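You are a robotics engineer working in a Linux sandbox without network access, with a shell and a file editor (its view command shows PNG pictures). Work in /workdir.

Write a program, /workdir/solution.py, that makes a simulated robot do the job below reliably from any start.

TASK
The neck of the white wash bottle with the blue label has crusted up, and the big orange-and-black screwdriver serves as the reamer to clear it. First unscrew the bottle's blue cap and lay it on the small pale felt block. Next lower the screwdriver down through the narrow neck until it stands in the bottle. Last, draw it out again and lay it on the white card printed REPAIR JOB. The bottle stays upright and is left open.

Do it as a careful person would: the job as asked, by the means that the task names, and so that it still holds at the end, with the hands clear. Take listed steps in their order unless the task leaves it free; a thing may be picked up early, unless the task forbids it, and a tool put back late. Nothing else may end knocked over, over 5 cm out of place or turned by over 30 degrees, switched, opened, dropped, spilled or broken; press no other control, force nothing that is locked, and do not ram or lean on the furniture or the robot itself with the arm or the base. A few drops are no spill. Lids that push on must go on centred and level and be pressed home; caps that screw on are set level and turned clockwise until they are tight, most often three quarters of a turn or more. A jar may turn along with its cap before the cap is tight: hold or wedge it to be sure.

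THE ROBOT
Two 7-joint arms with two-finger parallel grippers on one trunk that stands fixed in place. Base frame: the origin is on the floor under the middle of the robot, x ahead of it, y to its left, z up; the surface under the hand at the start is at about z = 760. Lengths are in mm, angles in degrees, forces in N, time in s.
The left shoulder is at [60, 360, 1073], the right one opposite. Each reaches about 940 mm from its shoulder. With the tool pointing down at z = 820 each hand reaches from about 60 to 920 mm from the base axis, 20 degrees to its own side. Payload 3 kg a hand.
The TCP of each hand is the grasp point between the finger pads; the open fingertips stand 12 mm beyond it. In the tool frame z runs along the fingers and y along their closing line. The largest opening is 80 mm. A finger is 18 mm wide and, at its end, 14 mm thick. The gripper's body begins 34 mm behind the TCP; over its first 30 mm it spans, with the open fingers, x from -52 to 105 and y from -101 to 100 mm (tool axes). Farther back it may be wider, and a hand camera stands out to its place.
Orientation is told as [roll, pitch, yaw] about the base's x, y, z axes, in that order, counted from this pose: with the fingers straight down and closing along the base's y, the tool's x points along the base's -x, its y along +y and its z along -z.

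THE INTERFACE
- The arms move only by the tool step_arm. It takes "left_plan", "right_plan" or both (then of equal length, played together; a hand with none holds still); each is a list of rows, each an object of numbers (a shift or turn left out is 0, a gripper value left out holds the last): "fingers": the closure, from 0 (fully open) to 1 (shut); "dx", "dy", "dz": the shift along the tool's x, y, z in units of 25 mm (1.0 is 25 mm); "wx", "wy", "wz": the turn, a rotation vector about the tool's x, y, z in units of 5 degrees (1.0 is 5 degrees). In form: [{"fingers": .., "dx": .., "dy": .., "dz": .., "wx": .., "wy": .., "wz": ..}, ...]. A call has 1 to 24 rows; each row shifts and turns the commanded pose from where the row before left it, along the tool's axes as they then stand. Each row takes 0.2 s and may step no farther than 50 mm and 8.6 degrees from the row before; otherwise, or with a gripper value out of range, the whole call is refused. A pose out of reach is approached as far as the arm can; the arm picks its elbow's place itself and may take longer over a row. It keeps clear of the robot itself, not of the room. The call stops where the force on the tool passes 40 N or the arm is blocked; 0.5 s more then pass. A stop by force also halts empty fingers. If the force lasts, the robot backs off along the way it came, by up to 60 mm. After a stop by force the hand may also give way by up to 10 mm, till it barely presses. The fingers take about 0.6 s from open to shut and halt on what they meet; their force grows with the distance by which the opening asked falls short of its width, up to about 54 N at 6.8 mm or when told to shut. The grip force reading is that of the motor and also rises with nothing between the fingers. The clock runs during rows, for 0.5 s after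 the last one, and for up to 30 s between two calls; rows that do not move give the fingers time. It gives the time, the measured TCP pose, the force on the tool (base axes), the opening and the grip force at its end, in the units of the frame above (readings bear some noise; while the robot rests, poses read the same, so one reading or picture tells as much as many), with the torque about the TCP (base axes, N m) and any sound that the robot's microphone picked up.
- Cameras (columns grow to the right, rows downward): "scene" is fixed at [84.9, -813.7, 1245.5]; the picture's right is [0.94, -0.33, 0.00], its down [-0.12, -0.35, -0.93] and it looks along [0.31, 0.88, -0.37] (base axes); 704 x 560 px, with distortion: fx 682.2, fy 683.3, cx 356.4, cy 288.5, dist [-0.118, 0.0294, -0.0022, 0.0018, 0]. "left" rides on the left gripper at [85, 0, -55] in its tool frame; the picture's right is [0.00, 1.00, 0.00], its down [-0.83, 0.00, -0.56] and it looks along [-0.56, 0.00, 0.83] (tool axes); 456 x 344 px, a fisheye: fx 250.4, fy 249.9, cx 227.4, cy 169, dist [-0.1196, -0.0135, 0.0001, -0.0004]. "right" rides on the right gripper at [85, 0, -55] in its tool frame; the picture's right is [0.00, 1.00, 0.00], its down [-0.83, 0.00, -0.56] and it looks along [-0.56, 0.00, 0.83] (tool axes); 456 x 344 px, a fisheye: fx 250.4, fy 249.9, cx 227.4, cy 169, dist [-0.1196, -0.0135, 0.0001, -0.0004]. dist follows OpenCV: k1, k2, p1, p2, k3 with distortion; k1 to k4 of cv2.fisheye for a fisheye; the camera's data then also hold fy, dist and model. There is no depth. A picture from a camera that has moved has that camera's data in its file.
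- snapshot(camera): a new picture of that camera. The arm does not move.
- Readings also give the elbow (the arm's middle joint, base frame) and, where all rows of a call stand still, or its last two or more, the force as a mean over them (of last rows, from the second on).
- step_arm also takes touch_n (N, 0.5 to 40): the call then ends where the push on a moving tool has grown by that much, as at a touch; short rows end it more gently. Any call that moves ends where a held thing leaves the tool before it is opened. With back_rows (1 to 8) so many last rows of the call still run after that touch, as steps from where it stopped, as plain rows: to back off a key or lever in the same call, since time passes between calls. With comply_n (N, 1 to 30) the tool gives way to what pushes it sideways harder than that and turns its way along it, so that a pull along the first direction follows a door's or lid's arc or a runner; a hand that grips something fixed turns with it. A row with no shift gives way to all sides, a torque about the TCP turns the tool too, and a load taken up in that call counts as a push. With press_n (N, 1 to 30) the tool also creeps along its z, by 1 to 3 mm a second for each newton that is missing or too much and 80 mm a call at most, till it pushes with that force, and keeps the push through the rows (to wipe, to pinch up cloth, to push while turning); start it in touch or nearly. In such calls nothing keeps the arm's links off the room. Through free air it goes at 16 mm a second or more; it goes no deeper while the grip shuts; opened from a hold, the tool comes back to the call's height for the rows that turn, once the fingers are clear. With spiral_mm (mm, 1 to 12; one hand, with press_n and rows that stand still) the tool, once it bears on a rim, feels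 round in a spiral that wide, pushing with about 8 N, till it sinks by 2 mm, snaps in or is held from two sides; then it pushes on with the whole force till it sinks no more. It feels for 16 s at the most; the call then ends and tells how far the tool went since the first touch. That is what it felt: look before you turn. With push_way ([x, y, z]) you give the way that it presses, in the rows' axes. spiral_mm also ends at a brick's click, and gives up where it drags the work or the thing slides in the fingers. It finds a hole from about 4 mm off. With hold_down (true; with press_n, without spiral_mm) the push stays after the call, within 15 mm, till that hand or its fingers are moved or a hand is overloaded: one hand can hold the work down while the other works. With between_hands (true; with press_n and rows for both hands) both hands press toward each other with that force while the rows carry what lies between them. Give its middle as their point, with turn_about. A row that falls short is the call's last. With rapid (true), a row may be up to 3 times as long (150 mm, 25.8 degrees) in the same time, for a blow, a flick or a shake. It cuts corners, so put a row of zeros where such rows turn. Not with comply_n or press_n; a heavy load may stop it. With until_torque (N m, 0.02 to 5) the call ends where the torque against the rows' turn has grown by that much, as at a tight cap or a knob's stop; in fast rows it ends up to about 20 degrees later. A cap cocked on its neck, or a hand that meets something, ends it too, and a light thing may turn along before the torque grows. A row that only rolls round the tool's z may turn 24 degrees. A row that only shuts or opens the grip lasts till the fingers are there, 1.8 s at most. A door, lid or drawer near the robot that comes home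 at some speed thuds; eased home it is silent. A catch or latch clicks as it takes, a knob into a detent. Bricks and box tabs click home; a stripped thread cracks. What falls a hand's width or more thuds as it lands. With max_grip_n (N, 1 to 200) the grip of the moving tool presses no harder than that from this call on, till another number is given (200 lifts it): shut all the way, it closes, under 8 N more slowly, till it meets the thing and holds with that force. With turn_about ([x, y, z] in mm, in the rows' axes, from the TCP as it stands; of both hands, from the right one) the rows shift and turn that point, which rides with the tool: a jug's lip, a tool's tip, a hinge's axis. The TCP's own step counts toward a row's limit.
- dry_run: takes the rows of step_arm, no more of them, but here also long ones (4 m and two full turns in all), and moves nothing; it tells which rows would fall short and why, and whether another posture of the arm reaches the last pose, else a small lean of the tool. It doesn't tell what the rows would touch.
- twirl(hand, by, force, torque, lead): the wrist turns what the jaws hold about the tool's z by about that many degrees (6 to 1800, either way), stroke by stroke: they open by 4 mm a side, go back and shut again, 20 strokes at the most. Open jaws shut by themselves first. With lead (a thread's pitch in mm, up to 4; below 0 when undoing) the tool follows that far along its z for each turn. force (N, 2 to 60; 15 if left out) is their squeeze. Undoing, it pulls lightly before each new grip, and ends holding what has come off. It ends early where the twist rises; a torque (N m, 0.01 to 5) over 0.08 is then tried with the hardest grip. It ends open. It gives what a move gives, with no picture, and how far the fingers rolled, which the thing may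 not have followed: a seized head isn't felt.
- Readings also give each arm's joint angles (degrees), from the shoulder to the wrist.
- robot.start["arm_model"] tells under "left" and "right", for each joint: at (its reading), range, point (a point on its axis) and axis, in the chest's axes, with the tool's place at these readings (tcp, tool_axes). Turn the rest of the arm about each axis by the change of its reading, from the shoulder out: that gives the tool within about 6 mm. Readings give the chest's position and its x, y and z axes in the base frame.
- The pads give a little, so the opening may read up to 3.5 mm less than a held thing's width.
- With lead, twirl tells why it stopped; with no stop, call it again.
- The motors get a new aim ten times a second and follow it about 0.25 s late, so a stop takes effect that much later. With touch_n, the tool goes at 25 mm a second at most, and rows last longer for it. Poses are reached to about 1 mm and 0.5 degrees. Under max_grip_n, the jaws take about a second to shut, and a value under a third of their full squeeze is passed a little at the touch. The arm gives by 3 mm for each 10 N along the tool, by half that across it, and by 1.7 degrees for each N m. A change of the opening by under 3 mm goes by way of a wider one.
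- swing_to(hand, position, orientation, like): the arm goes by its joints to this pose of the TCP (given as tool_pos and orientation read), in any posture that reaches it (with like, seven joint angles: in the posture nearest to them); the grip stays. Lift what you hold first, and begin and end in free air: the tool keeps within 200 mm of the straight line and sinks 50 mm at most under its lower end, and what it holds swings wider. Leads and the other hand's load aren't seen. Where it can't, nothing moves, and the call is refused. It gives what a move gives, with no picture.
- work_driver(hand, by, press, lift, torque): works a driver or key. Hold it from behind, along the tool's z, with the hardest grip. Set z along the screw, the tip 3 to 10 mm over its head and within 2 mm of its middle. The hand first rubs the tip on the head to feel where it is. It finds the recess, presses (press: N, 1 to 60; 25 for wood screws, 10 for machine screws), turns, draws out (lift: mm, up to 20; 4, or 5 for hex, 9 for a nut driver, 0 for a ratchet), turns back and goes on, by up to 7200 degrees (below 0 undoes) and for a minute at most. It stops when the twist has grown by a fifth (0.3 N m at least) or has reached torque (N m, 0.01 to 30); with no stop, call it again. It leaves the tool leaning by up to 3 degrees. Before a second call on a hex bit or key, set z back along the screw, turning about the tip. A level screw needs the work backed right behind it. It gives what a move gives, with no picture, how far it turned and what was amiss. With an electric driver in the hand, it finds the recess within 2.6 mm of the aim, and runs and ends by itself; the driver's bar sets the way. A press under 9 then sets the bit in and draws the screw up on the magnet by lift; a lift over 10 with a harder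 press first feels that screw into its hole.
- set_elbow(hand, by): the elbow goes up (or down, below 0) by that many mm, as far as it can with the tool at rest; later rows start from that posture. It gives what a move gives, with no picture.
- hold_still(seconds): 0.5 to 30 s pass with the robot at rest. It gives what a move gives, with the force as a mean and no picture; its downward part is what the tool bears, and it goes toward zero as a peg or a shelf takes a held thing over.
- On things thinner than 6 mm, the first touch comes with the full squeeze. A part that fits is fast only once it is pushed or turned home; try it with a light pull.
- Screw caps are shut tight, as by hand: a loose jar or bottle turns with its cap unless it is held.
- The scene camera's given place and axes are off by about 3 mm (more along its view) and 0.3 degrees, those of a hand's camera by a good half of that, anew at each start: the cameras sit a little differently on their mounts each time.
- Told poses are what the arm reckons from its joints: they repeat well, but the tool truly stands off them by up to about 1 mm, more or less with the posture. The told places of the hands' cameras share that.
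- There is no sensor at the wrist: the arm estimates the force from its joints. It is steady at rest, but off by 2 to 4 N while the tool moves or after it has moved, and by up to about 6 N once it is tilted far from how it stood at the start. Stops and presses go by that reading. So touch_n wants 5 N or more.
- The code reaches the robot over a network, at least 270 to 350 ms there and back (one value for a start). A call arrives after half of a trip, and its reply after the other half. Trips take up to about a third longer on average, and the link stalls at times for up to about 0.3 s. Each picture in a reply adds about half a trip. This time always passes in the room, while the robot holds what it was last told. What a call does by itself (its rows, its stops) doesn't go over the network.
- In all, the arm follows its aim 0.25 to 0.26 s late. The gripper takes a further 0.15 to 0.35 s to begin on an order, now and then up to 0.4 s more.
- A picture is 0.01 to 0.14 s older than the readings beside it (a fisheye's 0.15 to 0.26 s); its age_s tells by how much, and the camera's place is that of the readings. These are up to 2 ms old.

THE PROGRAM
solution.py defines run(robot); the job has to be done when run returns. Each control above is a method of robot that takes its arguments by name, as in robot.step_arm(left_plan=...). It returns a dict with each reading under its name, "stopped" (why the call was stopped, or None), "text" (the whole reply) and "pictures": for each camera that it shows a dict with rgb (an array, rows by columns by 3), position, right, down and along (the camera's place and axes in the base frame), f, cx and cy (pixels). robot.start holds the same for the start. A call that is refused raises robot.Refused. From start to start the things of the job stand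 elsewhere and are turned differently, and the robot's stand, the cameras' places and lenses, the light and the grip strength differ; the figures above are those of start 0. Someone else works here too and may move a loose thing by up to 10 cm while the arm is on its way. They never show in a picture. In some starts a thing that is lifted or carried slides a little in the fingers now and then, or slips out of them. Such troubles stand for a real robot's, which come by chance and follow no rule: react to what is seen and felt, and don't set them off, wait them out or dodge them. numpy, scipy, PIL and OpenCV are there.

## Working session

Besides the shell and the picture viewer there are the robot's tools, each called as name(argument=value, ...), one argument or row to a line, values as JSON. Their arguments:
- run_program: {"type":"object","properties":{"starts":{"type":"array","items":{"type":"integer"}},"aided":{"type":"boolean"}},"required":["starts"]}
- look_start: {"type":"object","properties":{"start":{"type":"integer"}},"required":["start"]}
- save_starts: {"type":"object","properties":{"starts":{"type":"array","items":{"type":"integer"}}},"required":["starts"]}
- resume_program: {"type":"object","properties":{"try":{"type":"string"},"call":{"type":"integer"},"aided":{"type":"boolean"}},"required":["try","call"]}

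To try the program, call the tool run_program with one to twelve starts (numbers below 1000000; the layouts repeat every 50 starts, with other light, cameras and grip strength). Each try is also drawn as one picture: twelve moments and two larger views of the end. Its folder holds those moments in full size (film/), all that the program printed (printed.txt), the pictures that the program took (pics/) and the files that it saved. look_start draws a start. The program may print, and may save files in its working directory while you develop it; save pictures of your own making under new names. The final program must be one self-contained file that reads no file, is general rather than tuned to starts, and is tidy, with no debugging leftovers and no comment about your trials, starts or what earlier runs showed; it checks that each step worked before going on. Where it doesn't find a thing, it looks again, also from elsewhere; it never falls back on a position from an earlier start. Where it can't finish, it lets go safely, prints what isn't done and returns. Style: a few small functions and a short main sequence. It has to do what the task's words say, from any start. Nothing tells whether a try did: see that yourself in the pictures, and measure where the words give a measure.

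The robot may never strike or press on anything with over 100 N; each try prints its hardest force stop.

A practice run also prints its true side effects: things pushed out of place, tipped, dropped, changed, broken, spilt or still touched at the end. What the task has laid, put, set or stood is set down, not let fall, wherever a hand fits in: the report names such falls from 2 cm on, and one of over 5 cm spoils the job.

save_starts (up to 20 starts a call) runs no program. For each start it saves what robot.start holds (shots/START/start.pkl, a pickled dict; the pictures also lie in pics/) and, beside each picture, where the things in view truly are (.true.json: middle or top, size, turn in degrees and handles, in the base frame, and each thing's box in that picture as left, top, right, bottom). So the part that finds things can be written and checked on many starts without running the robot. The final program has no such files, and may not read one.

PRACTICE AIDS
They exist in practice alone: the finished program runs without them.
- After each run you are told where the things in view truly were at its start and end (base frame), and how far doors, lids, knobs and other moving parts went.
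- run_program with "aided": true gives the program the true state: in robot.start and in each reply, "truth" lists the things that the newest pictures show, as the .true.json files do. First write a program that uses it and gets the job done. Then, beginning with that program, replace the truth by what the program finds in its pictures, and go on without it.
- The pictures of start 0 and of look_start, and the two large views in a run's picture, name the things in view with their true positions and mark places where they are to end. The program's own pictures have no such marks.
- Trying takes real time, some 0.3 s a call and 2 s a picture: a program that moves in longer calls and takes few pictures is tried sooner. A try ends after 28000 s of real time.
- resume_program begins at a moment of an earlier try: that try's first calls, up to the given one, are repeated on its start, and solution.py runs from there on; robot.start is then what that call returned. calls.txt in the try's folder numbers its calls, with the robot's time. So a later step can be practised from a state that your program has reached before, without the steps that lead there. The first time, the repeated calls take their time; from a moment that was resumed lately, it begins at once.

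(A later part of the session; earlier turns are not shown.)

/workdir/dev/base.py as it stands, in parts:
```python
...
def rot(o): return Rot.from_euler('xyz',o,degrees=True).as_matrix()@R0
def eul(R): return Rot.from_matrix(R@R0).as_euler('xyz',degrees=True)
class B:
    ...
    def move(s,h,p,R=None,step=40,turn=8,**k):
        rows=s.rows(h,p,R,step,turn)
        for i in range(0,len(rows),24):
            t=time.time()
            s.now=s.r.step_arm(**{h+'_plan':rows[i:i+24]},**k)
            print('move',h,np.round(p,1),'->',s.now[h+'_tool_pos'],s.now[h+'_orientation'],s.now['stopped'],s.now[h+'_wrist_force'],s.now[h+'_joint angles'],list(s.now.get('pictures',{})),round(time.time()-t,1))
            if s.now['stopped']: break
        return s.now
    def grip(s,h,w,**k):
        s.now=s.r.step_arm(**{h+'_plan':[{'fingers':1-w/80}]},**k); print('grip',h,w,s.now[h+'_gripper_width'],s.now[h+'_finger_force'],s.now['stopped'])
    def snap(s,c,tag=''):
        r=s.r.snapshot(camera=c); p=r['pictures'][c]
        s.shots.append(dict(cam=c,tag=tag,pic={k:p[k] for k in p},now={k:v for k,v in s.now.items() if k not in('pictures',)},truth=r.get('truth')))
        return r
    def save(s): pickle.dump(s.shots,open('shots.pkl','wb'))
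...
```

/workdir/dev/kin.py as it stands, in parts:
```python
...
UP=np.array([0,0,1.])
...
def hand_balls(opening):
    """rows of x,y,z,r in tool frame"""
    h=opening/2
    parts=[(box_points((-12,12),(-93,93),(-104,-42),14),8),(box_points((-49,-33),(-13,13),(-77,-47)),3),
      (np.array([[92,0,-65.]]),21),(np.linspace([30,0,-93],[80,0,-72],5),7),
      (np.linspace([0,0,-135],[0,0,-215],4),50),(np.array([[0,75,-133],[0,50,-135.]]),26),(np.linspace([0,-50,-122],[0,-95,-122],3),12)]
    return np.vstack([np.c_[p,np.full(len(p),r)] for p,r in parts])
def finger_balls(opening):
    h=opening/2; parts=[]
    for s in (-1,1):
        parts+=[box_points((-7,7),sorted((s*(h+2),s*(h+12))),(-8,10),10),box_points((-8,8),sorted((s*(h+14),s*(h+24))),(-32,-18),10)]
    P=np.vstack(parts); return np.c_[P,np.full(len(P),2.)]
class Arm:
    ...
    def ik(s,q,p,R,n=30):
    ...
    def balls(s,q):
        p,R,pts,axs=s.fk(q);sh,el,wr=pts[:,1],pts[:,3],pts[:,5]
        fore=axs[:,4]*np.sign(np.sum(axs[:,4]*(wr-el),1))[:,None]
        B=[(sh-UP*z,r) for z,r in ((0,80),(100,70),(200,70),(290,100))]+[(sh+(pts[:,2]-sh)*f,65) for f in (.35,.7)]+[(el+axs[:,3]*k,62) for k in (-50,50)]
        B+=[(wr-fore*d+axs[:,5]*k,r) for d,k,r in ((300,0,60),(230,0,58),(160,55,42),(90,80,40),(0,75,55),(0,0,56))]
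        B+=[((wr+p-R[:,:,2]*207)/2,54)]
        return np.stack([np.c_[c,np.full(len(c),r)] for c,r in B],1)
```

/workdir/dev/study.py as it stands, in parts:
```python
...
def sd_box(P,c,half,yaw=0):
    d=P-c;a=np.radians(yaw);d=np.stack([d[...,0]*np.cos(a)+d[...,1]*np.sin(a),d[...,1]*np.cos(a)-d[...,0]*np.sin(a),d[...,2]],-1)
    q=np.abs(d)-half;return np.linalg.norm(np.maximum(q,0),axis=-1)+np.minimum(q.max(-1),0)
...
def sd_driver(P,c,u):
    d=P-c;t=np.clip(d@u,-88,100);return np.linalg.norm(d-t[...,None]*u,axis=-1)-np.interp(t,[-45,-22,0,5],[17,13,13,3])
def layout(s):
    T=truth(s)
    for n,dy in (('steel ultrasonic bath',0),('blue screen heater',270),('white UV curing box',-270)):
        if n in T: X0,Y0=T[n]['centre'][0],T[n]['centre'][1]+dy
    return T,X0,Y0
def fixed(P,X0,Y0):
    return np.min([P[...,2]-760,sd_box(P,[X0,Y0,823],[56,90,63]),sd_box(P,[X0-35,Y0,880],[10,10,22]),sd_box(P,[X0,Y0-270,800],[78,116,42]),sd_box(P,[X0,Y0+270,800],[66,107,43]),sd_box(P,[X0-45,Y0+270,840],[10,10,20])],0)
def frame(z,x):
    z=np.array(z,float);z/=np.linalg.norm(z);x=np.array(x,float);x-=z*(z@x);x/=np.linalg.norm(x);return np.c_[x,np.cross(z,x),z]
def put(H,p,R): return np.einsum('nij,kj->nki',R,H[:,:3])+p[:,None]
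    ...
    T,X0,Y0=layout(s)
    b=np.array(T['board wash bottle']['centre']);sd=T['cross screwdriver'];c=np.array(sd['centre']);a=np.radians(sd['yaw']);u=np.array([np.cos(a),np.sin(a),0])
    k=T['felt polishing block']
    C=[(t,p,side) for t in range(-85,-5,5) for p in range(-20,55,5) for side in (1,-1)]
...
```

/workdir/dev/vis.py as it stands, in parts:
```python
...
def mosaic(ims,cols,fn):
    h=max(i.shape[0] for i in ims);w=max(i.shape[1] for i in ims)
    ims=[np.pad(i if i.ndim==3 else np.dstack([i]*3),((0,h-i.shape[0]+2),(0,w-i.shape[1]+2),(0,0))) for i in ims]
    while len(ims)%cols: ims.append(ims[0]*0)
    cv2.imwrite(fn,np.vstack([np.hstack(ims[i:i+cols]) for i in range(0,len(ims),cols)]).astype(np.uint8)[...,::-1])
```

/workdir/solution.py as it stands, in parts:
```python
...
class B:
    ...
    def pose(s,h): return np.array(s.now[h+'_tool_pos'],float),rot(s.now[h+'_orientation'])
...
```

```bash
cd /workdir; cat > dev/study3.py <<'E'
from study import *
H=np.vstack([hand_balls(80),finger_balls(80)])
rng=np.random.default_rng(0)
for s in range(35):
    T,X0,Y0=layout(s);st=pickle.load(open(f'/workdir/shots/{s}/start.pkl','rb'))
    b=np.array(T['board wash bottle']['centre']);sd=T['cross screwdriver'];c=np.array(sd['centre']);a=np.radians(sd['yaw']);u=np.array([np.cos(a),np.sin(a),0]);k=T['felt polishing block']
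    def world(W): return np.min([fixed(W,X0,Y0),sd_box(W,k['centre'],[30,20,13],k['yaw']),sd_driver(W,c,u)],0)
    print(s,b[:2],end=' ')
    for h,sg in (('right',1),('left',-1)):
        A=Arm(st,h);phis=np.arange(-15,121,15)*sg;M=16
        R=np.array([frame([np.cos(f),np.sin(f),-.05],UP) for f in np.radians(phis)]);P=np.array([b[0],b[1],830])-R[:,:,2]*3
        d=np.min([(world(put(H,P-R[:,:,2]*back,R))-H[:,3]).min(1) for back in (0,25,50)],0)
        q0=rng.uniform(A.lo,A.hi,(len(P)*M,7));q0[:,:4]=A.at[:4]+rng.normal(0,25,(len(q0),4))
        q,e=A.ik(q0,np.repeat(P,M,0),np.repeat(R,M,0),50)
        q2,e2=A.ik(q,np.repeat(P-R[:,:,2]*50,M,0),np.repeat(R,M,0),10)
        mar=np.minimum(np.minimum(q-A.lo,A.hi-q).min(1),np.minimum(q2-A.lo,A.hi-q2).min(1))
        Bl=A.balls(q2);dl=(world(Bl[:,4:,:3])-Bl[:,4:,3]).min(1)
        W=put(H,np.repeat(P-R[:,:,2]*50,M,0),np.repeat(R,M,0));W=np.concatenate([np.concatenate([W,np.tile(H[None,:,3:],(len(W),1,1))],2),Bl[:,10:]],1)
        selfd=(np.linalg.norm(W[:,:,None,:3]-Bl[:,None,:4,:3],axis=-1)-W[:,:,None,3]-Bl[:,None,:4,3]).min((1,2))
        sc=np.where((e<1)&(e2<1),np.minimum(np.minimum(mar,dl),selfd-10),-99).reshape(-1,M)
        sc2=np.minimum(sc.max(1),d)
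        print('|',h[0],' '.join('%3d'%v if v>-20 else '  .' for v in sc2),end=' ')
        if h=='right': i=sc2.argmax();qq=q.reshape(-1,M,7)[i,sc[i].argmax()]
    print(qq.round().astype(int))
E
python3 dev/study3.py
```

```text
0 [ 381. -119.] | r  20  13   9  -7  -6   4 -15   .   .   . | l  20  20  20  20   3   1  -7 -14   .   . [  39   32   25  150 -104  100   -3]
1 [394.  60.] | r  20  20  20  20  10  13  20  20  20   . | l  20  20  13  12   7  -2  -3  -3  10 -13 [  49   44   26  122 -101  102  -19]
2 [327. 142.] | r  20  20  20  20  19   1  16  20  20  -8 | l  18  10   0   .   .   .   7   3   5   3 [ 76  46   8 109 -85  96 -24]
3 [348. 156.] | r  20  20  20  20  10   .  17  20  14   . | l  17   9  -9   .   .  -4   3   4  17 -17 [ 82  48   0 105 -83  90 -27]
4 [398.  76.] | r  20  20  20  11   0  -3  -3  -3  -1   . | l  20  20  11   2   6  14  19  20  15 -17 [ 69  41   6 119 -92  90 -20]
5 [342.  82.] | r  20  20  20  17   0  17  20  20  13   . | l  20  17   9   0 -18   4   3   5  14 -11 [ 83  41  -3 120 -82  88 -19]
6 [733.  25.] | r  20  20   8   .  14   2 -17   .   .   . | l  20  20   3   0  14   5  -3 -16   .   . [  34   58    9   86 -123   72  -34]
7 [387.   1.] | r  20  20  20  15   2  17  20  20  18 -18 | l  20  20  20  13   0  13   0  -1  -1  -6 [  41   41   31  133 -103  104  -14]
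8 [466. -20.] | r  20  20  20  14  18  19   0 -15   .   . | l  20  20  20   4   1  17   1   1   .   . [ 82  38 -20 130 -96  73 -12]
9 [398. 203.] | r  20  20  20  20  12   .  20  18   4  -7 | l  13   8   .   .   1  11   3   3  17 -17 [ 75  54   4  93 -89  91 -33]
10 [ 385. -131.] | r  20  14   9 -13  -6   9  16  16   .   . | l  20  20  20  20   7   5  20  -2  -9   . [  58   29    7  151 -101   90   -1]
11 [389.  -4.] | r  20  20  20  14  11  14  20  12   .   . | l  20  20  20  20   8  15  15   0 -13   . [  39   41   32  133 -104  105  -14]
12 [432. -26.] | r  20  20  12   5   6  19  20  19   .   . | l  20  20  20  10   .  19   8   6  -9   . [ 81  36 -15 133 -94  78 -11]
13 [436. -87.] | r  20  20  13  10  11   0   .   .   .   . | l  20  20  20  14   0  15   1 -19   .   . [ 92  36 -29 141 -95  70  -4]
14 [365.   2.] | r  20  20  20  17   8  13  17  20  20   3 | l  20  20  20  15   1  12   5   0   3   4 [ 54  37  21 133 -96  99 -12]
15 [373.  63.] | r  20  20  20   5   6  15  20  20  20  -4 | l  20  20  17   6   5   9  10   3   8   4 [ 57  42  20 122 -96  99 -18]
16 [309.  96.] | r  20  20  20  20  20  17  17  20   4   . | l  20  16   9 -15   .   .   6   6   6   . [ 78  42   7 118 -83  95 -19]
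17 [346. -58.] | r  20  20  12   6   0   5  11  20   9   . | l  20  20  20   9   1  -3  -3  -3  -3 -14 [ 80  31  -4 143 -88  86  -6]
18 [322. 165.] | r  20  20  20  20  20   .   9  20  20   0 | l  14   7   .   .   .   .  -2  -2  -2   8 [ 98  50 -15 104 -72  83 -29]
19 [412.  22.] | r   9  20  20  20   .  20  13 -11   .   . | l  20  20   9  -6  -7  -5   4   4   .   . [  72   34   -4  136 -110   81   -9]
20 [376.  23.] | r  -3  -2   6  17   9   9 -10   .   .   . | l   6  -2  -3  -3  -6  -7  -4  -9   .   . [  77   29  -11  150 -143   83    4]
21 [421.  -8.] | r  20  20  20   6   6  20  20  20 -15   . | l  20  20  20   7  11   9   0   0  -6   . [ 68  36   0 132 -96  85 -13]
22 [467. -89.] | r  20  20  20   6  15  18  -1 -16   .   . | l  20  20  20   6   .   1   0  -8   .   . [-66 -54 127 139 -87  47  -3]
23 [415.  -5.] | r   9  20  20  19   2  18  20  20  -9   . | l  20  20   9  -7  -8  -8  -5   4   4   . [-61 -50 131 138 -96  52   0]
24 [387. -61.] | r  20  20  19   3   7  11  17  14   .   . | l  20  20  20  20  14  10  11   1 -11   . [ 55  33  14 142 -99  93  -8]
25 [390.  83.] | r  20  20  20  20   2   0  20  20  16   . | l  20  18  14   6   5   5   0   5  20  -9 [ 74  42   2 118 -90  88 -20]
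26 [493. -88.] | r  20  20   9   .  15  -7   .   .   .   . | l  20  20  20   9   8   8  -5   .   .   . [  29   36   23  138 -118   95  -13]
27 [ 435. -121.] | r  20  19  16   7   8   0 -19   .   .   . | l  20  20  20  13   0   6  -4 -18   .   . [  82   32  -21  146 -101   76   -1]
28 [295.  17.] | r  20  20  20  14   7   7  10  17  10   . | l  20  20  18   6  -8  -9  -9  -8  -4 -14 [  50   33   29  150 -120  101   -8]
29 [318. -49.] | r  20  20  12   4  -7   0   9  16  20   0 | l  20  20  20  20   8   5   0  -1  -1   0 [ 33  44  45 143 -99 116  -7]
30 [338.  64.] | r  20  20  20  20   0   0  20  20  17 -19 | l  20  20  12   8  -8   7  12   7  19  -7 [ 71  40  11 123 -88  95 -17]
31 [265.  94.] | r  20  20  20  20  13  -2  -2  -2   5   3 | l  20  16   8 -12   .   .   .   9  17  15 [ 64  46  27 118 -87 108 -17]
32 [298. 136.] | r  20  20  20  20  20   0  13  20  20   9 | l  19  11   3   .   .   .  -7   8  20  20 [ 79  46   8 110 -82  97 -23]
33 [347. -46.] | r  20  20  17   4   4   8  13  20  20  20 | l  20  20  20  17   9   1   9   3   5   0 [ 78  32  -1 141 -88  87  -7]
34 [365.  -5.] | r  20  20  20  15   0  12  18  20  20   3 | l  20  20  20  14  12  10   4   4   5  -3 [ 96  37 -20 134 -82  77 -12]
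```

```bash
cd /workdir; cat dev/base.py dev/kin.py > dev/pre.py; cat >> dev/pre.py <<'E'
def frame(z,x):
    z=np.array(z,float);z/=np.linalg.norm(z);x=np.array(x,float);x-=z*(z@x);x/=np.linalg.norm(x);return np.c_[x,np.cross(z,x),z]
def tr(r):
    t=r['truth']; t=t['things'] if isinstance(t,dict) else t
    return {x['name']:x for x in t}
def swing(b,h,p,R,like=None):
    k={} if like is None else dict(like=[float(x) for x in like])
    b.now=b.r.swing_to(hand=h,position=[float(x) for x in p],orientation=[float(x) for x in eul(R)],**k)
    print('swing',h,np.round(p,1),b.now[h+'_tool_pos'],b.now[h+'_joint angles'],like,b.now['stopped'],b.now['t'])
def show(b,tag):
    T=tr(b.snap('scene',tag))
    for n in ['board wash bottle','blue bottle cap','cross screwdriver']:
        if n in T: print('   ',tag,n,{k:v for k,v in T[n].items() if k in('centre','yaw','tilt','foot_top_z','handles')})
E
cat dev/pre.py > solution.py; cat >> solution.py <<'E'
def run(robot):
    b=B(robot);T=tr(robot.start);A={h:Arm(robot.start,h) for h in('left','right')}
    bt=np.array(T['board wash bottle']['centre'][:2]+[0.]);k=np.array(T['felt polishing block']['centre'][:2]+[0.])
    b.move('left',[450,300,1100],rot([0,0,0]))
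    R=frame([1,0,-.05],UP);P=bt+UP*830-R[:,2]*3
    q,e=A['right'].ik([[80,36,-15,138,-95,76,-6]],P[None],R[None]);print(q,e)
    q,e=A['right'].ik(q,(P-R[:,2]*60+UP*220)[None],R[None]);print(q,e)
    swing(b,'right',P-R[:,2]*60+UP*220,R,q[0])
    b.move('right',P-R[:,2]*60+UP*100,R);b.snap('right','pre1')
    b.move('right',P-R[:,2]*60,R);b.snap('right','pre2')
    b.move('right',P,R,step=15)
    b.grip('right',0,max_grip_n=40);b.snap('right','held');show(b,'held')
    Rl=rot([0,0,-45])
    b.move('left',bt+UP*1000,Rl);b.snap('left','above')
    b.move('left',bt+UP*950,Rl);b.snap('left','above2')
    b.move('left',bt+UP*918,Rl,step=10);print(b.now['text'])
    b.now=robot.twirl(hand='left',by=-900,force=40,lead=-3);print(b.now['text'])
    show(b,'twirled');b.snap('left','twirled');b.snap('right','twirled')
    b.save()
E
```

```text
(no output)
```

run_program(
  starts=[13],
  aided=true,
)

```text
start 13: the program ran to its end; ended at 57 s after 19 calls; force stops 0; side effects: wash bottle is still touched; wash bottle/cap is still touched; picture: runs/005_start13/film.png
truly, at the start (base frame, mm): board wash bottle middle [436.0, -87.0, 839.0], turned -104.0 degrees; felt polishing block middle [326.0, 261.0, 772.0], turned -27.0 degrees; cross screwdriver middle [357.0, 160.0, 775.0], turned -163.0 degrees; wash bottle top [436.0, -87.0, 764.0], turned -104.0 degrees; index card middle [335.0, -170.0, 761.0], turned 90.0 degrees; ultrasonic bath lid middle [579.0, 20.0, 883.0], turned to -0.0 degrees (shut 0.0, open 105.0); curing box lid middle [580.0, 290.0, 836.0], turned to -0.0 degrees (shut 0.0, open 105.0); white UV curing box plug middle [823.0, 290.0, 860.0], turned -90.0 degrees; steel ultrasonic bath plug middle [823.0, 20.0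, 860.0], turned -90.0 degrees; steel ultrasonic bath middle [580.0, 20.0, 820.0], turned 90.0 degrees; white UV curing box middle [580.0, 290.0, 794.0], turned 90.0 degrees; mics drawer middle [727.0, -493.0, 944.0], slid to 0.0 (shut 0.0, open 95.0); steel ultrasonic bath cord middle [739.0, 29.0, 774.0]; white UV curing box cord middle [743.0, 299.0, 774.0]; blue bottle cap middle [436.0, -87.0, 913.0], turned -104.0 degrees; blue screen heater middle [580.0, -250.0, 800.0], turned 90.0 degrees
truly, at the end (base frame, mm): board wash bottle middle [436.0, -87.0, 839.0], turned -105.0 degrees; felt polishing block middle [326.0, 261.0, 772.0], turned -27.0 degrees; cross screwdriver middle [357.0, 160.0, 775.0], turned -163.0 degrees; wash bottle top [436.0, -87.0, 764.0], turned -105.0 degrees; index card middle [335.0, -170.0, 761.0], turned 90.0 degrees; blue bottle cap middle [435.0, -87.0, 922.0], turned 168.0 degrees; ultrasonic bath key middle [526.0, -10.0, 787.0], slid to -0.0 (shut 0.0, open 2.0); ultrasonic bath lid middle [579.0, 20.0, 883.0], turned to -0.0 degrees (shut 0.0, open 105.0); steel ultrasonic bath middle [580.0, 20.0, 820.0], turned 90.0 degrees; cracked screen middle [415.0, -280.0, 768.0], turned 94.0 degrees; red broken phone middle [415.0, -280.0, 763.0], turned 94.0 degrees; screen heater key middle [504.0, -280.0, 788.0], slid to -0.0 (shut 0.0, open 2.0); blue screen heater middle [580.0, -250.0, 800.0], turned 90.0 degrees; steel ultrasonic bath cord middle [739.0, 29.0, 774.0]; blue screen heater cord middle [749.0, -241.0, 775.0]; curing box key middle [516.0, 260.0, 785.0], slid to -0.0 (shut 0.0, open 2.0)
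truly, parts that move: ultrasonic bath lid turns from 0 (shut) to 105 (open) degrees: -0 at the start, -0 to -0 on the way, -0 at the end; curing box lid turns from 0 (shut) to 105 (open) degrees: -0 at the start, -0 to -0 on the way, -0 at the end; mics drawer slides from 0 (shut) to 95 (open) mm: 0 at the start, 0 to 0 on the way, 0 at the end; ports drawer slides from 0 (shut) to 95 (open) mm: 0 at the start, 0 to 0 on the way, 0 at the end; cameras drawer slides from 0 (shut) to 95 (open) mm: 0 at the start, 0 to 0 on the way, 0 at the end; ultrasonic bath key slides from 0 (shut) to 2 (open) mm: -0 at the start, -0 to -0 on the way, -0 at the end; screen heater key slides from 0 (shut) to 2 (open) mm: -0 at the start, -0 to -0 on the way, -0 at the end; curing box key slides from 0 (shut) to 2 (open) mm: -0 at the start, -0 to -0 on the way, -0 at the end
 {'centre': [357.0, 160.0, 775.0], 'yaw': -163.0, 'tilt': 0, 'foot_top_z': [760.0, 791.0], 'handles': [[411.0, 177.0, 775.0]]}
move left [ 436.  -87. 1000.] -> [434.9, -85.5, 1001.2] [0.1, -0.1, -44.9] None [-1.4, -0.7, 0.0] [28.4, 10.8, 22.4, 116.5, -5.2, 53.6, 8.6] [] 7.7
move left [436. -87. 950.] -> [434.9, -87.3, 950.5] [0.1, 0.1, -45.3] None [-1.2, 0.2, 2.5] [29.1, 15.5, 21.7, 118.4, -7.8, 47.6, 10.0] [] 2.7
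move left [436. -87. 918.] -> [435.8, -87.9, 917.0] [0.1, 0.1, -44.9] None [0.0, -0.2, 0.1] [29.8, 19.0, 20.8, 119.1, -9.7, 43.6, 11.8] [] 5.6
t: 25.2
left_tool_pos: [435.8, -87.9, 917.0]
left_orientation: [0.1, 0.1, -44.9]
left_wrist_force: [0.0, -0.2, 0.1]
left_torque: [0.04, 0.03, 0.02]
left_gripper_width: 79.9
left_finger_force: 0.0
left_joint angles: [29.8, 19.0, 20.8, 119.1, -9.7, 43.6, 11.8]
left_elbow: [198.1, 247.1, 1346.8]
right_tool_pos: [432.4, -86.8, 830.4]
right_orientation: [3.8, 87.4, -176.3]
right_wrist_force: [0.1, -2.5, 0.1]
right_torque: [-0.11, 0.02, 0.36]
right_gripper_width: 57.6
right_finger_force: 33.5
right_joint angles: [80.7, 31.4, -20.2, 148.2, -116.8, 77.2, 2.7]
right_elbow: [124.9, -136.9, 1302.1]
left joints allow a turn about the tool's z of: [250.0, -110.0]
chest position: [-0.1, 0.1, 1072.9]
chest axes: [[1.0, 0.0, 0.0], [0.0, 1.0, 0.0], [0.0, 0.0, 1.0]]
t: 55.1
left_tool_pos: [436.1, -86.9, 925.2]
left_orientation: [0.1, 0.1, 46.0]
left_wrist_force: [0.3, -0.4, -2.1]
left_torque: [-0.05, -0.13, -0.32]
left_gripper_width: 30.7
left_finger_force: 33.1
left_joint angles: [41.8, 17.0, 8.3, 119.2, -3.2, 44.1, 98.1]
left_elbow: [178.8, 237.0, 1351.1]
right_tool_pos: [432.3, -86.9, 830.5]
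right_orientation: [2.8, 87.4, -177.3]
right_wrist_force: [-1.2, -3.2, 0.1]
right_torque: [-0.18, 0.13, 0.41]
right_gripper_width: 57.6
right_finger_force: 33.6
right_joint angles: [80.7, 31.4, -20.2, 148.2, -116.8, 77.3, 2.8]
right_elbow: [124.9, -136.9, 1302.1]
chest position: [-0.1, 0.1, 1072.9]
chest axes: [[1.0, 0.0, 0.0], [0.0, 1.0, 0.0], [0.0, 0.0, 1.0]]
fingers rolled: -271.0
strokes: 4
stopped: it has come off its thread and is still held
    twirled board wash bottle {'centre': [436.0, -87.0, 839.0], 'yaw': -105.0, 'tilt': 0, 'foot_top_z': [760.0, 918.0]}
    twirled blue bottle cap {'centre': [435.0, -87.0, 922.0], 'yaw': 168.0, 'tilt': 0, 'foot_top_z': [914.0, 930.0]}
    twirled cross screwdriver {'centre': [357.0, 160.0, 775.0], 'yaw': -163.0, 'tilt': 0, 'foot_top_z': [760.0, 791.0], 'handles': [[411.0, 177.0, 775.0]]}
```

```bash
cd /workdir; head -20 runs/005_start13/printed.txt | cut -c1-220; python3 -c "
import sys; sys.path.insert(0,'dev')
from vis import *
S=pickle.load(open('runs/005_start13/shots.pkl','rb'))
mosaic([cv2.resize(s['pic']['rgb'],(570,430)) for s in S],3,'dev/m.png')"
cat dev/pre.py > solution.py; cat >> solution.py <<'E'
def run(robot):
    b=B(robot);st=pickle.load(open('/workdir/shots/13/start.pkl','rb')) if 0 else None
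    b.now=robot.hold_still(seconds=.5)
    bt=np.array([436,-87,0.]);k=np.array([326,261,0.])
    p,R=b.pose('left');b.move('left',p+UP*40,R,step=15);b.snap('left','lifted');b.snap('right','lifted')
    R=rot([0,0,0]);b.move('left',k+UP*900,R);b.snap('left','overblock')
    b.move('left',k+UP*812,R);b.snap('left','overblock2')
    b.move('left',k+UP*790,R,step=5,touch_n=5);show(b,'capdown')
    b.grip('left',50);b.move('left',k+UP*900,R);show(b,'capreleased');b.snap('left','cap')
    a=np.radians(-163);u=np.array([np.cos(a),np.sin(a),0]);c=np.array([357,160,775.5])
    pit=np.radians(20);R=frame(-UP*np.cos(pit)+u*np.sin(pit),u);P=c-u*48+UP*2
    b.move('left',P+UP*150,R);b.snap('left','pregrasp')
    b.move('left',P+UP*40,R);b.snap('left','pregrasp2')
    b.move('left',P,R,step=5,touch_n=6);b.grip('left',0,max_grip_n=200);b.snap('left','grasped');show(b,'grasped')
    b.move('left',P+UP*30,R,step=15);b.snap('left','up');show(b,'up')
    b.move('left',P+UP*320,R)
    tip=R.T@(c+u*102-P);ax=R.T@u
    h=np.array([.5,-.866,0]);R2=frame(h*np.cos(pit)-UP*np.sin(pit),-UP);print(R2@ax)
    b.move('left',bt+UP*940-R2@tip,R2);show(b,'over');b.snap('left','over');b.snap('right','over')
    b.move('left',bt+UP*940-R2@tip,R2)
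    b.move('left',bt+UP*900-R2@tip,R2,step=5,touch_n=6);show(b,'in');b.snap('right','in')
    b.move('left',bt+UP*800-R2@tip,R2,step=5,touch_n=6);show(b,'down');b.snap('left','down');b.snap('right','down')
    b.grip('left',50);show(b,'open');b.snap('left','open')
    b.grip('left',80);b.now=robot.hold_still(seconds=3);show(b,'open2');b.snap('left','open2')
    b.save()
E
```

```text
move left [ 450  300 1100] -> [451.4, 299.2, 1099.4] [0.0, 0.0, 0.1] None [-1.7, 0.5, 0.3] [7.9, -28.0, 0.9, 142.5, 0.4, 65.5, 8.5] [] 3.7
[[  81.41606759   31.45715782  -21.03175826  148.18340573 -116.97350849
    76.56890259    3.04483505]] [3.5212802e-13]
[[  87.7964445   -24.88051099  -23.90464651  166.82986232 -113.37624406
    81.09523378  -37.00507673]] [3.29943638e-13]
swing right [ 373.1  -87.  1053.1] [373.0, -86.7, 1052.7] [83.3, -23.9, -19.4, 166.7, -112.9, 79.4, -36.3] [  87.7964445   -24.88051099  -23.90464651  166.82986232 -113.37624406
   81.09523378  -37.00507673] None 6.7
move right [373.1 -87.  933.1] -> [372.9, -87.3, 934.0] [-10.4, 87.1, 169.5] None [0.2, -3.1, 0.7] [84.3, 4.1, -17.7, 162.1, -111.8, 80.6, -12.0] [] 3.2
move right [373.1 -87.  833.1] -> [373.0, -86.7, 832.6] [0.9, 86.9, -179.2] None [1.3, -1.9, 0.5] [85.9, 28.5, -15.9, 152.9, -108.4, 79.9, 2.8] [] 1.7
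move right [433.  -87.  830.1] -> [432.6, -86.9, 830.3] [1.7, 87.4, -178.5] None [0.2, -3.2, 1.4] [80.7, 31.5, -20.2, 148.2, -116.8, 77.2, 2.8] [] 2.0
grip right 0 57.6 33.5 None
    held board wash bottle {'centre': [436.0, -87.0, 839.0], 'yaw': -104.0, 'tilt': 0, 'foot_top_z': [760.0, 918.0]}
    held blue bottle cap {'centre': [436.0, -87.0, 914.0], 'yaw': -104.0, 'tilt': 0, 'foot_top_z': [905.0, 922.0]}
    held cross screwdriver {'centre': [357.0, 160.0, 775.0], 'yaw': -163.0, 'tilt': 0, 'foot_top_z': [760.0, 791.0], 'handles': [[411.0, 177.0, 775.0]]}
move left [ 436.  -87. 1000.] -> [434.9, -85.5, 1001.2] [0.1, -0.1, -44.9] None [-1.4, -0.7, 0.0] [28.4, 10.8, 22.4, 116.5, -5.2, 53.6, 8.6] [] 7.7
move left [436. -87. 950.] -> [434.9, -87.3, 950.5] [0.1, 0.1, -45.3] None [-1.2, 0.2, 2.5] [29.1, 15.5, 21.7, 118.4, -7.8, 47.6, 10.0] [] 2.7
move left [436. -87. 918.] -> [435.8, -87.9, 917.0] [0.1, 0.1, -44.9] None [0.0, -0.2, 0.1] [29.8, 19.0, 20.8, 119.1, -9.7, 43.6, 11.8] [] 5.6
t: 25.2
left_tool_pos: [435.8, -87.9, 917.0]
left_orientation: [0.1, 0.1, -44.9]
```

View /workdir/dev/m.png

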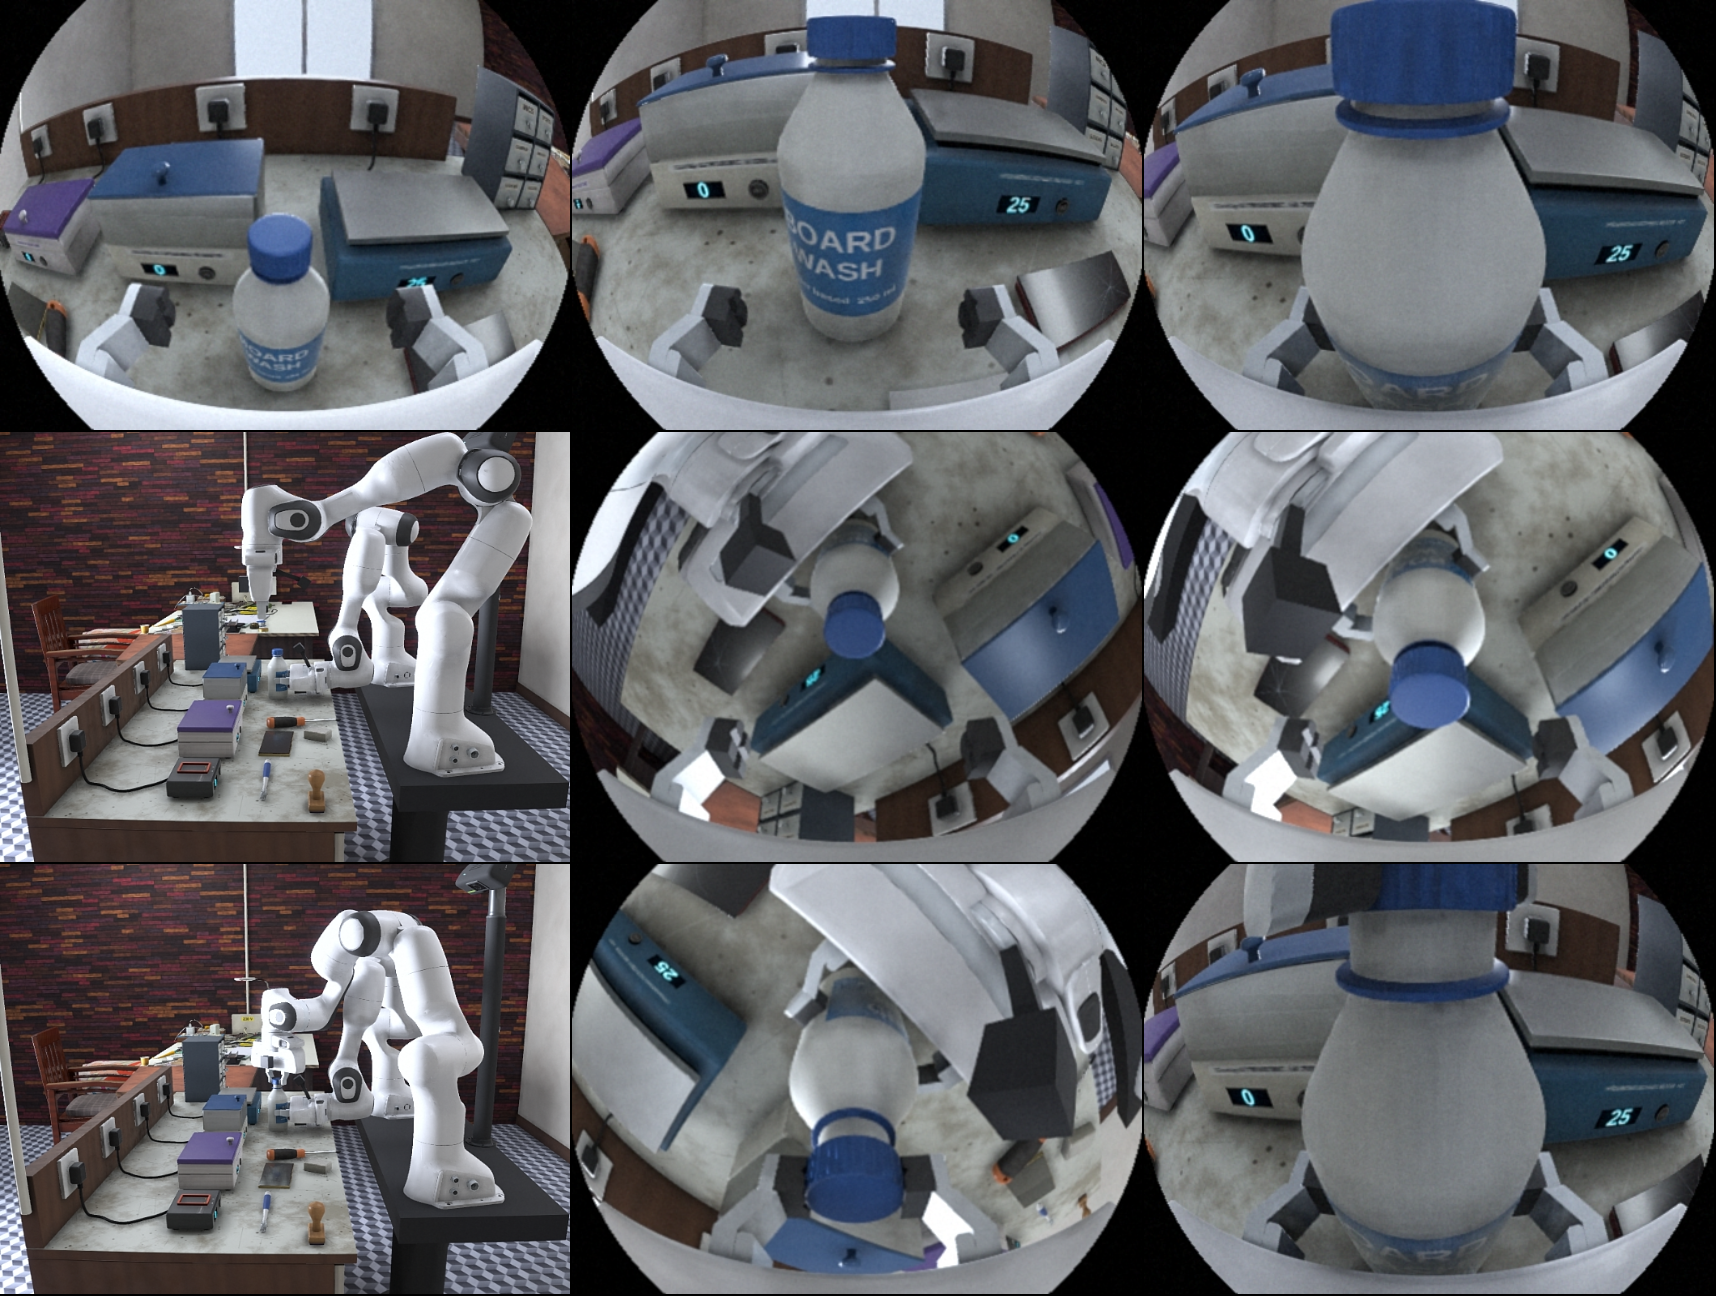

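resume_program(
  try="005_start13",
  call=19,
  aided=true,
)

```text
start 13: the program ran to its end; ended at 114 s after 45 calls; force stops 0; side effects: wash bottle is still touched; big driver is still touched; picture: runs/006_start13/film.png
truly, at the start (base frame, mm): board wash bottle middle [436.0, -87.0, 839.0], turned -104.0 degrees; felt polishing block middle [326.0, 261.0, 772.0], turned -27.0 degrees; cross screwdriver middle [357.0, 160.0, 775.0], turned -163.0 degrees; wash bottle top [436.0, -87.0, 764.0], turned -104.0 degrees; index card middle [335.0, -170.0, 761.0], turned 90.0 degrees; ultrasonic bath lid middle [579.0, 20.0, 883.0], turned to -0.0 degrees (shut 0.0, open 105.0); curing box lid middle [580.0, 290.0, 836.0], turned to -0.0 degrees (shut 0.0, open 105.0); white UV curing box plug middle [823.0, 290.0, 860.0], turned -90.0 degrees; steel ultrasonic bath plug middle [823.0, 20.0, 860.0], turned -90.0 degrees; steel ultrasonic bath middle [580.0, 20.0, 820.0], turned 90.0 degrees; white UV curing box middle [580.0, 290.0, 794.0], turned 90.0 degrees; mics drawer middle [727.0, -493.0, 944.0], slid to 0.0 (shut 0.0, open 95.0); steel ultrasonic bath cord middle [739.0, 29.0, 774.0]; white UV curing box cord middle [743.0, 299.0, 774.0]; blue bottle cap middle [436.0, -87.0, 913.0], turned -104.0 degrees; blue screen heater middle [580.0, -250.0, 800.0], turned 90.0 degrees
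truly, at the end (base frame, mm): board wash bottle middle [436.0, -88.0, 839.0], turned -105.0 degrees; felt polishing block middle [326.0, 261.0, 772.0], turned -27.0 degrees; cross screwdriver middle [431.0, -80.0, 1019.0], turned -59.0 degrees; wash bottle top [436.0, -88.0, 764.0], turned -105.0 degrees; index card middle [335.0, -170.0, 761.0], turned 90.0 degrees; ultrasonic bath key middle [526.0, -10.0, 787.0], slid to -0.0 (shut 0.0, open 2.0); steel ultrasonic bath middle [580.0, 20.0, 820.0], turned 90.0 degrees; ultrasonic bath lid middle [579.0, 20.0, 883.0], turned to -0.0 degrees (shut 0.0, open 105.0); cracked screen middle [415.0, -280.0, 768.0], turned 94.0 degrees; red broken phone middle [415.0, -280.0, 763.0], turned 94.0 degrees; screen heater key middle [504.0, -280.0, 788.0], slid to -0.0 (shut 0.0, open 2.0); blue screen heater middle [580.0, -250.0, 800.0], turned 90.0 degrees; steel ultrasonic bath cord middle [739.0, 29.0, 774.0]; blue screen heater cord middle [749.0, -241.0, 775.0]; curing box key middle [516.0, 260.0, 785.0], slid to -0.0 (shut 0.0, open 2.0); blue bottle cap middle [324.0, 260.0, 793.0], turned 122.0 degrees
truly, parts that move: ultrasonic bath lid turns from 0 (shut) to 105 (open) degrees: -0 at the start, -0 to -0 on the way, -0 at the end; curing box lid turns from 0 (shut) to 105 (open) degrees: -0 at the start, -0 to -0 on the way, -0 at the end; mics drawer slides from 0 (shut) to 95 (open) mm: 0 at the start, 0 to 0 on the way, 0 at the end; ports drawer slides from 0 (shut) to 95 (open) mm: 0 at the start, 0 to 0 on the way, 0 at the end; cameras drawer slides from 0 (shut) to 95 (open) mm: 0 at the start, 0 to 0 on the way, 0 at the end; ultrasonic bath key slides from 0 (shut) to 2 (open) mm: -0 at the start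, -0 to -0 on the way, -0 at the end; screen heater key slides from 0 (shut) to 2 (open) mm: -0 at the start, -0 to -0 on the way, -0 at the end; curing box key slides from 0 (shut) to 2 (open) mm: -0 at the start, -0 to -0 on the way, -0 at the end
e': [436.0, -86.0, 1043.0], 'yaw': -136.0, 'tilt': 90, 'foot_top_z': [940.0, 1145.0], 'handles': [[436.0, -86.0, 1099.0]]}
move left [ 435.   -85.3 1090. ] -> [434.7, -85.2, 1090.1] [0.8, -70.1, -60.7] None [-0.2, 0.8, 0.0] [-28.4, -31.6, 76.1, 137.2, 139.3, 35.1, -119.3] [] 2.7
move left [ 435.   -85.3 1050. ] -> [434.7, -85.4, 1067.6] [0.7, -70.2, -60.6] stopped in row 7 (left hand): the force on the tool changed by as much as was asked; the commanded pose now lies on the row's line, as far along as the tool got [1.5, 0.4, 1.2] [-32.0, -31.1, 80.2, 137.9, 143.1, 36.7, -123.0] [] 4.6
    in board wash bottle {'centre': [436.0, -88.0, 839.0], 'yaw': -105.0, 'tilt': 0, 'foot_top_z': [760.0, 918.0]}
    in blue bottle cap {'centre': [324.0, 260.0, 793.0], 'yaw': 122.0, 'tilt': 0, 'foot_top_z': [785.0, 801.0]}
    in cross screwdriver {'centre': [435.0, -87.0, 1020.0], 'yaw': -83.0, 'tilt': 90, 'foot_top_z': [918.0, 1122.0], 'handles': [[435.0, -87.0, 1076.0]]}
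move left [435.  -85.3 950. ] -> [434.8, -85.4, 1067.6] [0.9, -70.1, -60.8] stopped in row 2 (left hand): the force on the tool changed by as much as was asked; the commanded pose now lies on the row's line, as far along as the tool got [1.9, 0.9, 1.3] [-32.0, -31.2, 80.2, 137.8, 143.0, 36.6, -122.8] [] 4.1
    down board wash bottle {'centre': [436.0, -88.0, 839.0], 'yaw': -105.0, 'tilt': 0, 'foot_top_z': [760.0, 918.0]}
    down blue bottle cap {'centre': [324.0, 260.0, 793.0], 'yaw': 122.0, 'tilt': 0, 'foot_top_z': [785.0, 801.0]}
    down cross screwdriver {'centre': [435.0, -87.0, 1020.0], 'yaw': -85.0, 'tilt': 90, 'foot_top_z': [918.0, 1122.0], 'handles': [[435.0, -87.0, 1076.0]]}
grip left 50 50.4 0.2 None
    open board wash bottle {'centre': [436.0, -88.0, 839.0], 'yaw': -105.0, 'tilt': 0, 'foot_top_z': [760.0, 918.0]}
    open blue bottle cap {'centre': [324.0, 260.0, 793.0], 'yaw': 122.0, 'tilt': 0, 'foot_top_z': [785.0, 801.0]}
    open cross screwdriver {'centre': [431.0, -80.0, 1019.0], 'yaw': -59.0, 'tilt': 95, 'foot_top_z': [916.0, 1122.0], 'handles': [[429.0, -77.0, 1075.0]]}
grip left 80 79.9 0.0 None
    open2 board wash bottle {'centre': [436.0, -88.0, 839.0], 'yaw': -105.0, 'tilt': 0, 'foot_top_z': [760.0, 918.0]}
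    open2 blue bottle cap {'centre': [324.0, 260.0, 793.0], 'yaw': 122.0, 'tilt': 0, 'foot_top_z': [785.0, 801.0]}
    open2 cross screwdriver {'centre': [431.0, -80.0, 1019.0], 'yaw': -59.0, 'tilt': 94, 'foot_top_z': [916.0, 1122.0], 'handles': [[429.0, -77.0, 1075.0]]}
```

```bash
cd /workdir; grep -v "^    " runs/006_start13/printed.txt | head -24 | cut -c1-260; grep -E "capdown|capreleased|grasped| up " runs/006_start13/printed.txt | cut -c1-200;  python3 -c "
import sys; sys.path.insert(0,'dev')
from vis import *
S=pickle.load(open('runs/006_start13/shots.pkl','rb'))
S=[s for s in S if s['cam']!='scene'];print([(s['cam'],s['tag']) for s in S])
mosaic([s['pic']['rgb'] for s in S],4,'dev/m.png')"
```

```text
move left [436.1 -86.9 966.2] -> [436.8, -86.6, 965.7] [0.2, 0.1, 46.0] None [0.0, -0.9, -1.5] [41.5, 13.3, 8.6, 117.6, -2.4, 49.3, 97.4] [] 2.7
move left [326. 261. 900.] -> [325.5, 260.3, 899.8] [0.2, -0.2, 0.3] None [-0.2, 0.1, -0.1] [58.7, -37.7, -51.8, 173.6, -46.5, 41.9, 51.8] [] 9.9
move left [326. 261. 812.] -> [325.3, 260.8, 816.1] [-0.3, 0.1, 0.0] None [1.3, -0.8, 0.4] [81.7, -6.7, -73.6, 173.9, -37.8, 10.1, 45.6] [] 5.4
move left [326. 261. 790.] -> [325.2, 260.5, 816.1] [-0.3, 0.1, 0.0] None [1.1, -0.6, 0.5] [81.8, -6.7, -73.7, 174.0, -37.7, 10.0, 45.5] [] 2.9
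grip left 50 50.4 0.1 None
move left [326. 261. 900.] -> [326.3, 261.1, 899.9] [0.2, -0.2, -0.1] None [1.5, -1.5, -0.8] [59.9, -38.5, -53.5, 173.3, -47.8, 42.8, 52.0] [] 4.3
move left [402.9 174.  927.5] -> [402.9, 173.9, 927.8] [0.1, 20.2, 16.7] None [-0.4, 0.9, -0.5] [99.2, -20.7, -76.8, 146.2, -8.2, 54.5, 48.4] [] 3.6
move left [402.9 174.  817.5] -> [403.0, 173.3, 817.4] [-0.1, 20.1, 17.1] None [1.3, 0.7, 0.3] [139.1, -24.9, -120.4, 147.2, -15.7, 37.5, 50.4] [] 4.4
move left [402.9 174.  777.5] -> [402.4, 174.2, 776.5] [-0.2, 20.0, 17.3] None [-0.9, 1.5, -0.5] [147.1, -31.0, -130.7, 145.7, -23.1, 32.6, 54.5] [] 5.2
grip left 0 32.4 55.6 None
move left [402.9 174.  807.5] -> [403.1, 174.7, 808.2] [0.0, 20.1, 17.1] None [-0.7, 0.3, -2.0] [141.5, -26.0, -123.2, 146.9, -16.9, 36.5, 50.8] [] 4.9
move left [ 402.9  174.  1097.5] -> [402.8, 172.0, 1097.5] [0.1, 20.1, 17.0] None [1.0, 2.6, -1.0] [83.1, -33.8, -52.4, 133.4, -9.9, 81.1, 58.2] [] 7.5
[-3.53551721e-06  6.12351580e-06 -1.00000000e+00]
move left [ 435.   -85.3 1090. ] -> [436.3, -84.7, 1090.0] [-0.4, -69.9, -59.6] None [-1.2, 1.2, 0.9] [-28.6, -31.0, 76.1, 137.0, 138.8, 35.0, -118.9] [] 18.0
move left [ 435.   -85.3 1090. ] -> [434.7, -85.2, 1090.1] [0.8, -70.1, -60.7] None [-0.2, 0.8, 0.0] [-28.4, -31.6, 76.1, 137.2, 139.3, 35.1, -119.3] [] 2.7
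move left [ 435.   -85.3 1050. ] -> [434.7, -85.4, 1067.6] [0.7, -70.2, -60.6] stopped in row 7 (left hand): the force on the tool changed by as much as was asked; the commanded pose now lies on the row's line, as far along as the tool got [1.5, 0.4, 1.2] [-32
move left [435.  -85.3 950. ] -> [434.8, -85.4, 1067.6] [0.9, -70.1, -60.8] stopped in row 2 (left hand): the force on the tool changed by as much as was asked; the commanded pose now lies on the row's line, as far along as the tool got [1.9, 0.9, 1.3] [-32.0,
grip left 50 50.4 0.2 None
grip left 80 79.9 0.0 None
    capdown board wash bottle {'centre': [436.0, -87.0, 839.0], 'yaw': -105.0, 'tilt': 0, 'foot_top_z': [760.0, 918.0]}
    capdown blue bottle cap {'centre': [324.0, 260.0, 812.0], 'yaw': 122.0, 'tilt': 0, 'foot_top_z': [804.0, 820.0]}
    capdown cross screwdriver {'centre': [357.0, 160.0, 775.0], 'yaw': -163.0, 'tilt': 0, 'foot_top_z': [760.0, 791.0], 'handles': [[411.0, 177.0, 775.0]]}
    capreleased board wash bottle {'centre': [436.0, -87.0, 839.0], 'yaw': -105.0, 'tilt': 0, 'foot_top_z': [760.0, 918.0]}
    capreleased blue bottle cap {'centre': [324.0, 260.0, 793.0], 'yaw': 122.0, 'tilt': 0, 'foot_top_z': [785.0, 801.0]}
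    capreleased cross screwdriver {'centre': [357.0, 160.0, 775.0], 'yaw': -163.0, 'tilt': 0, 'foot_top_z': [760.0, 791.0], 'handles': [[411.0, 177.0, 775.0]]}
    grasped board wash bottle {'centre': [436.0, -88.0, 839.0], 'yaw': -105.0, 'tilt': 0, 'foot_top_z': [760.0, 918.0]}
    grasped blue bottle cap {'centre': [324.0, 260.0, 793.0], 'yaw': 122.0, 'tilt': 0, 'foot_top_z': [785.0, 801.0]}
    grasped cross screwdriver {'centre': [357.0, 160.0, 775.0], 'yaw': -163.0, 'tilt': 0, 'foot_top_z': [760.0, 791.0], 'handles': [[411.0, 177.0, 775.0]]}
    up board wash bottle {'centre': [436.0, -88.0, 839.0], 'yaw': -105.0, 'tilt': 0, 'foot_top_z': [760.0, 918.0]}
    up blue bottle cap {'centre': [324.0, 260.0, 793.0], 'yaw': 122.0, 'tilt': 0, 'foot_top_z': [785.0, 801.0]}
    up cross screwdriver {'centre': [358.0, 160.0, 807.0], 'yaw': -163.0, 'tilt': 0, 'foot_top_z': [791.0, 823.0], 'handles': [[411.0, 177.0, 806.0]]}
[('left', 'lifted'), ('right', 'lifted'), ('left', 'overblock'), ('left', 'overblock2'), ('left', 'cap'), ('left', 'pregrasp'), ('left', 'pregrasp2'), ('left', 'grasped'), ('left', 'up'), ('left', 'over'), ('right', 'over'), ('right', 'in'), ('left', 'down'), ('right', 'down'), ('left', 'open'), ('left', 'open2')]
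```

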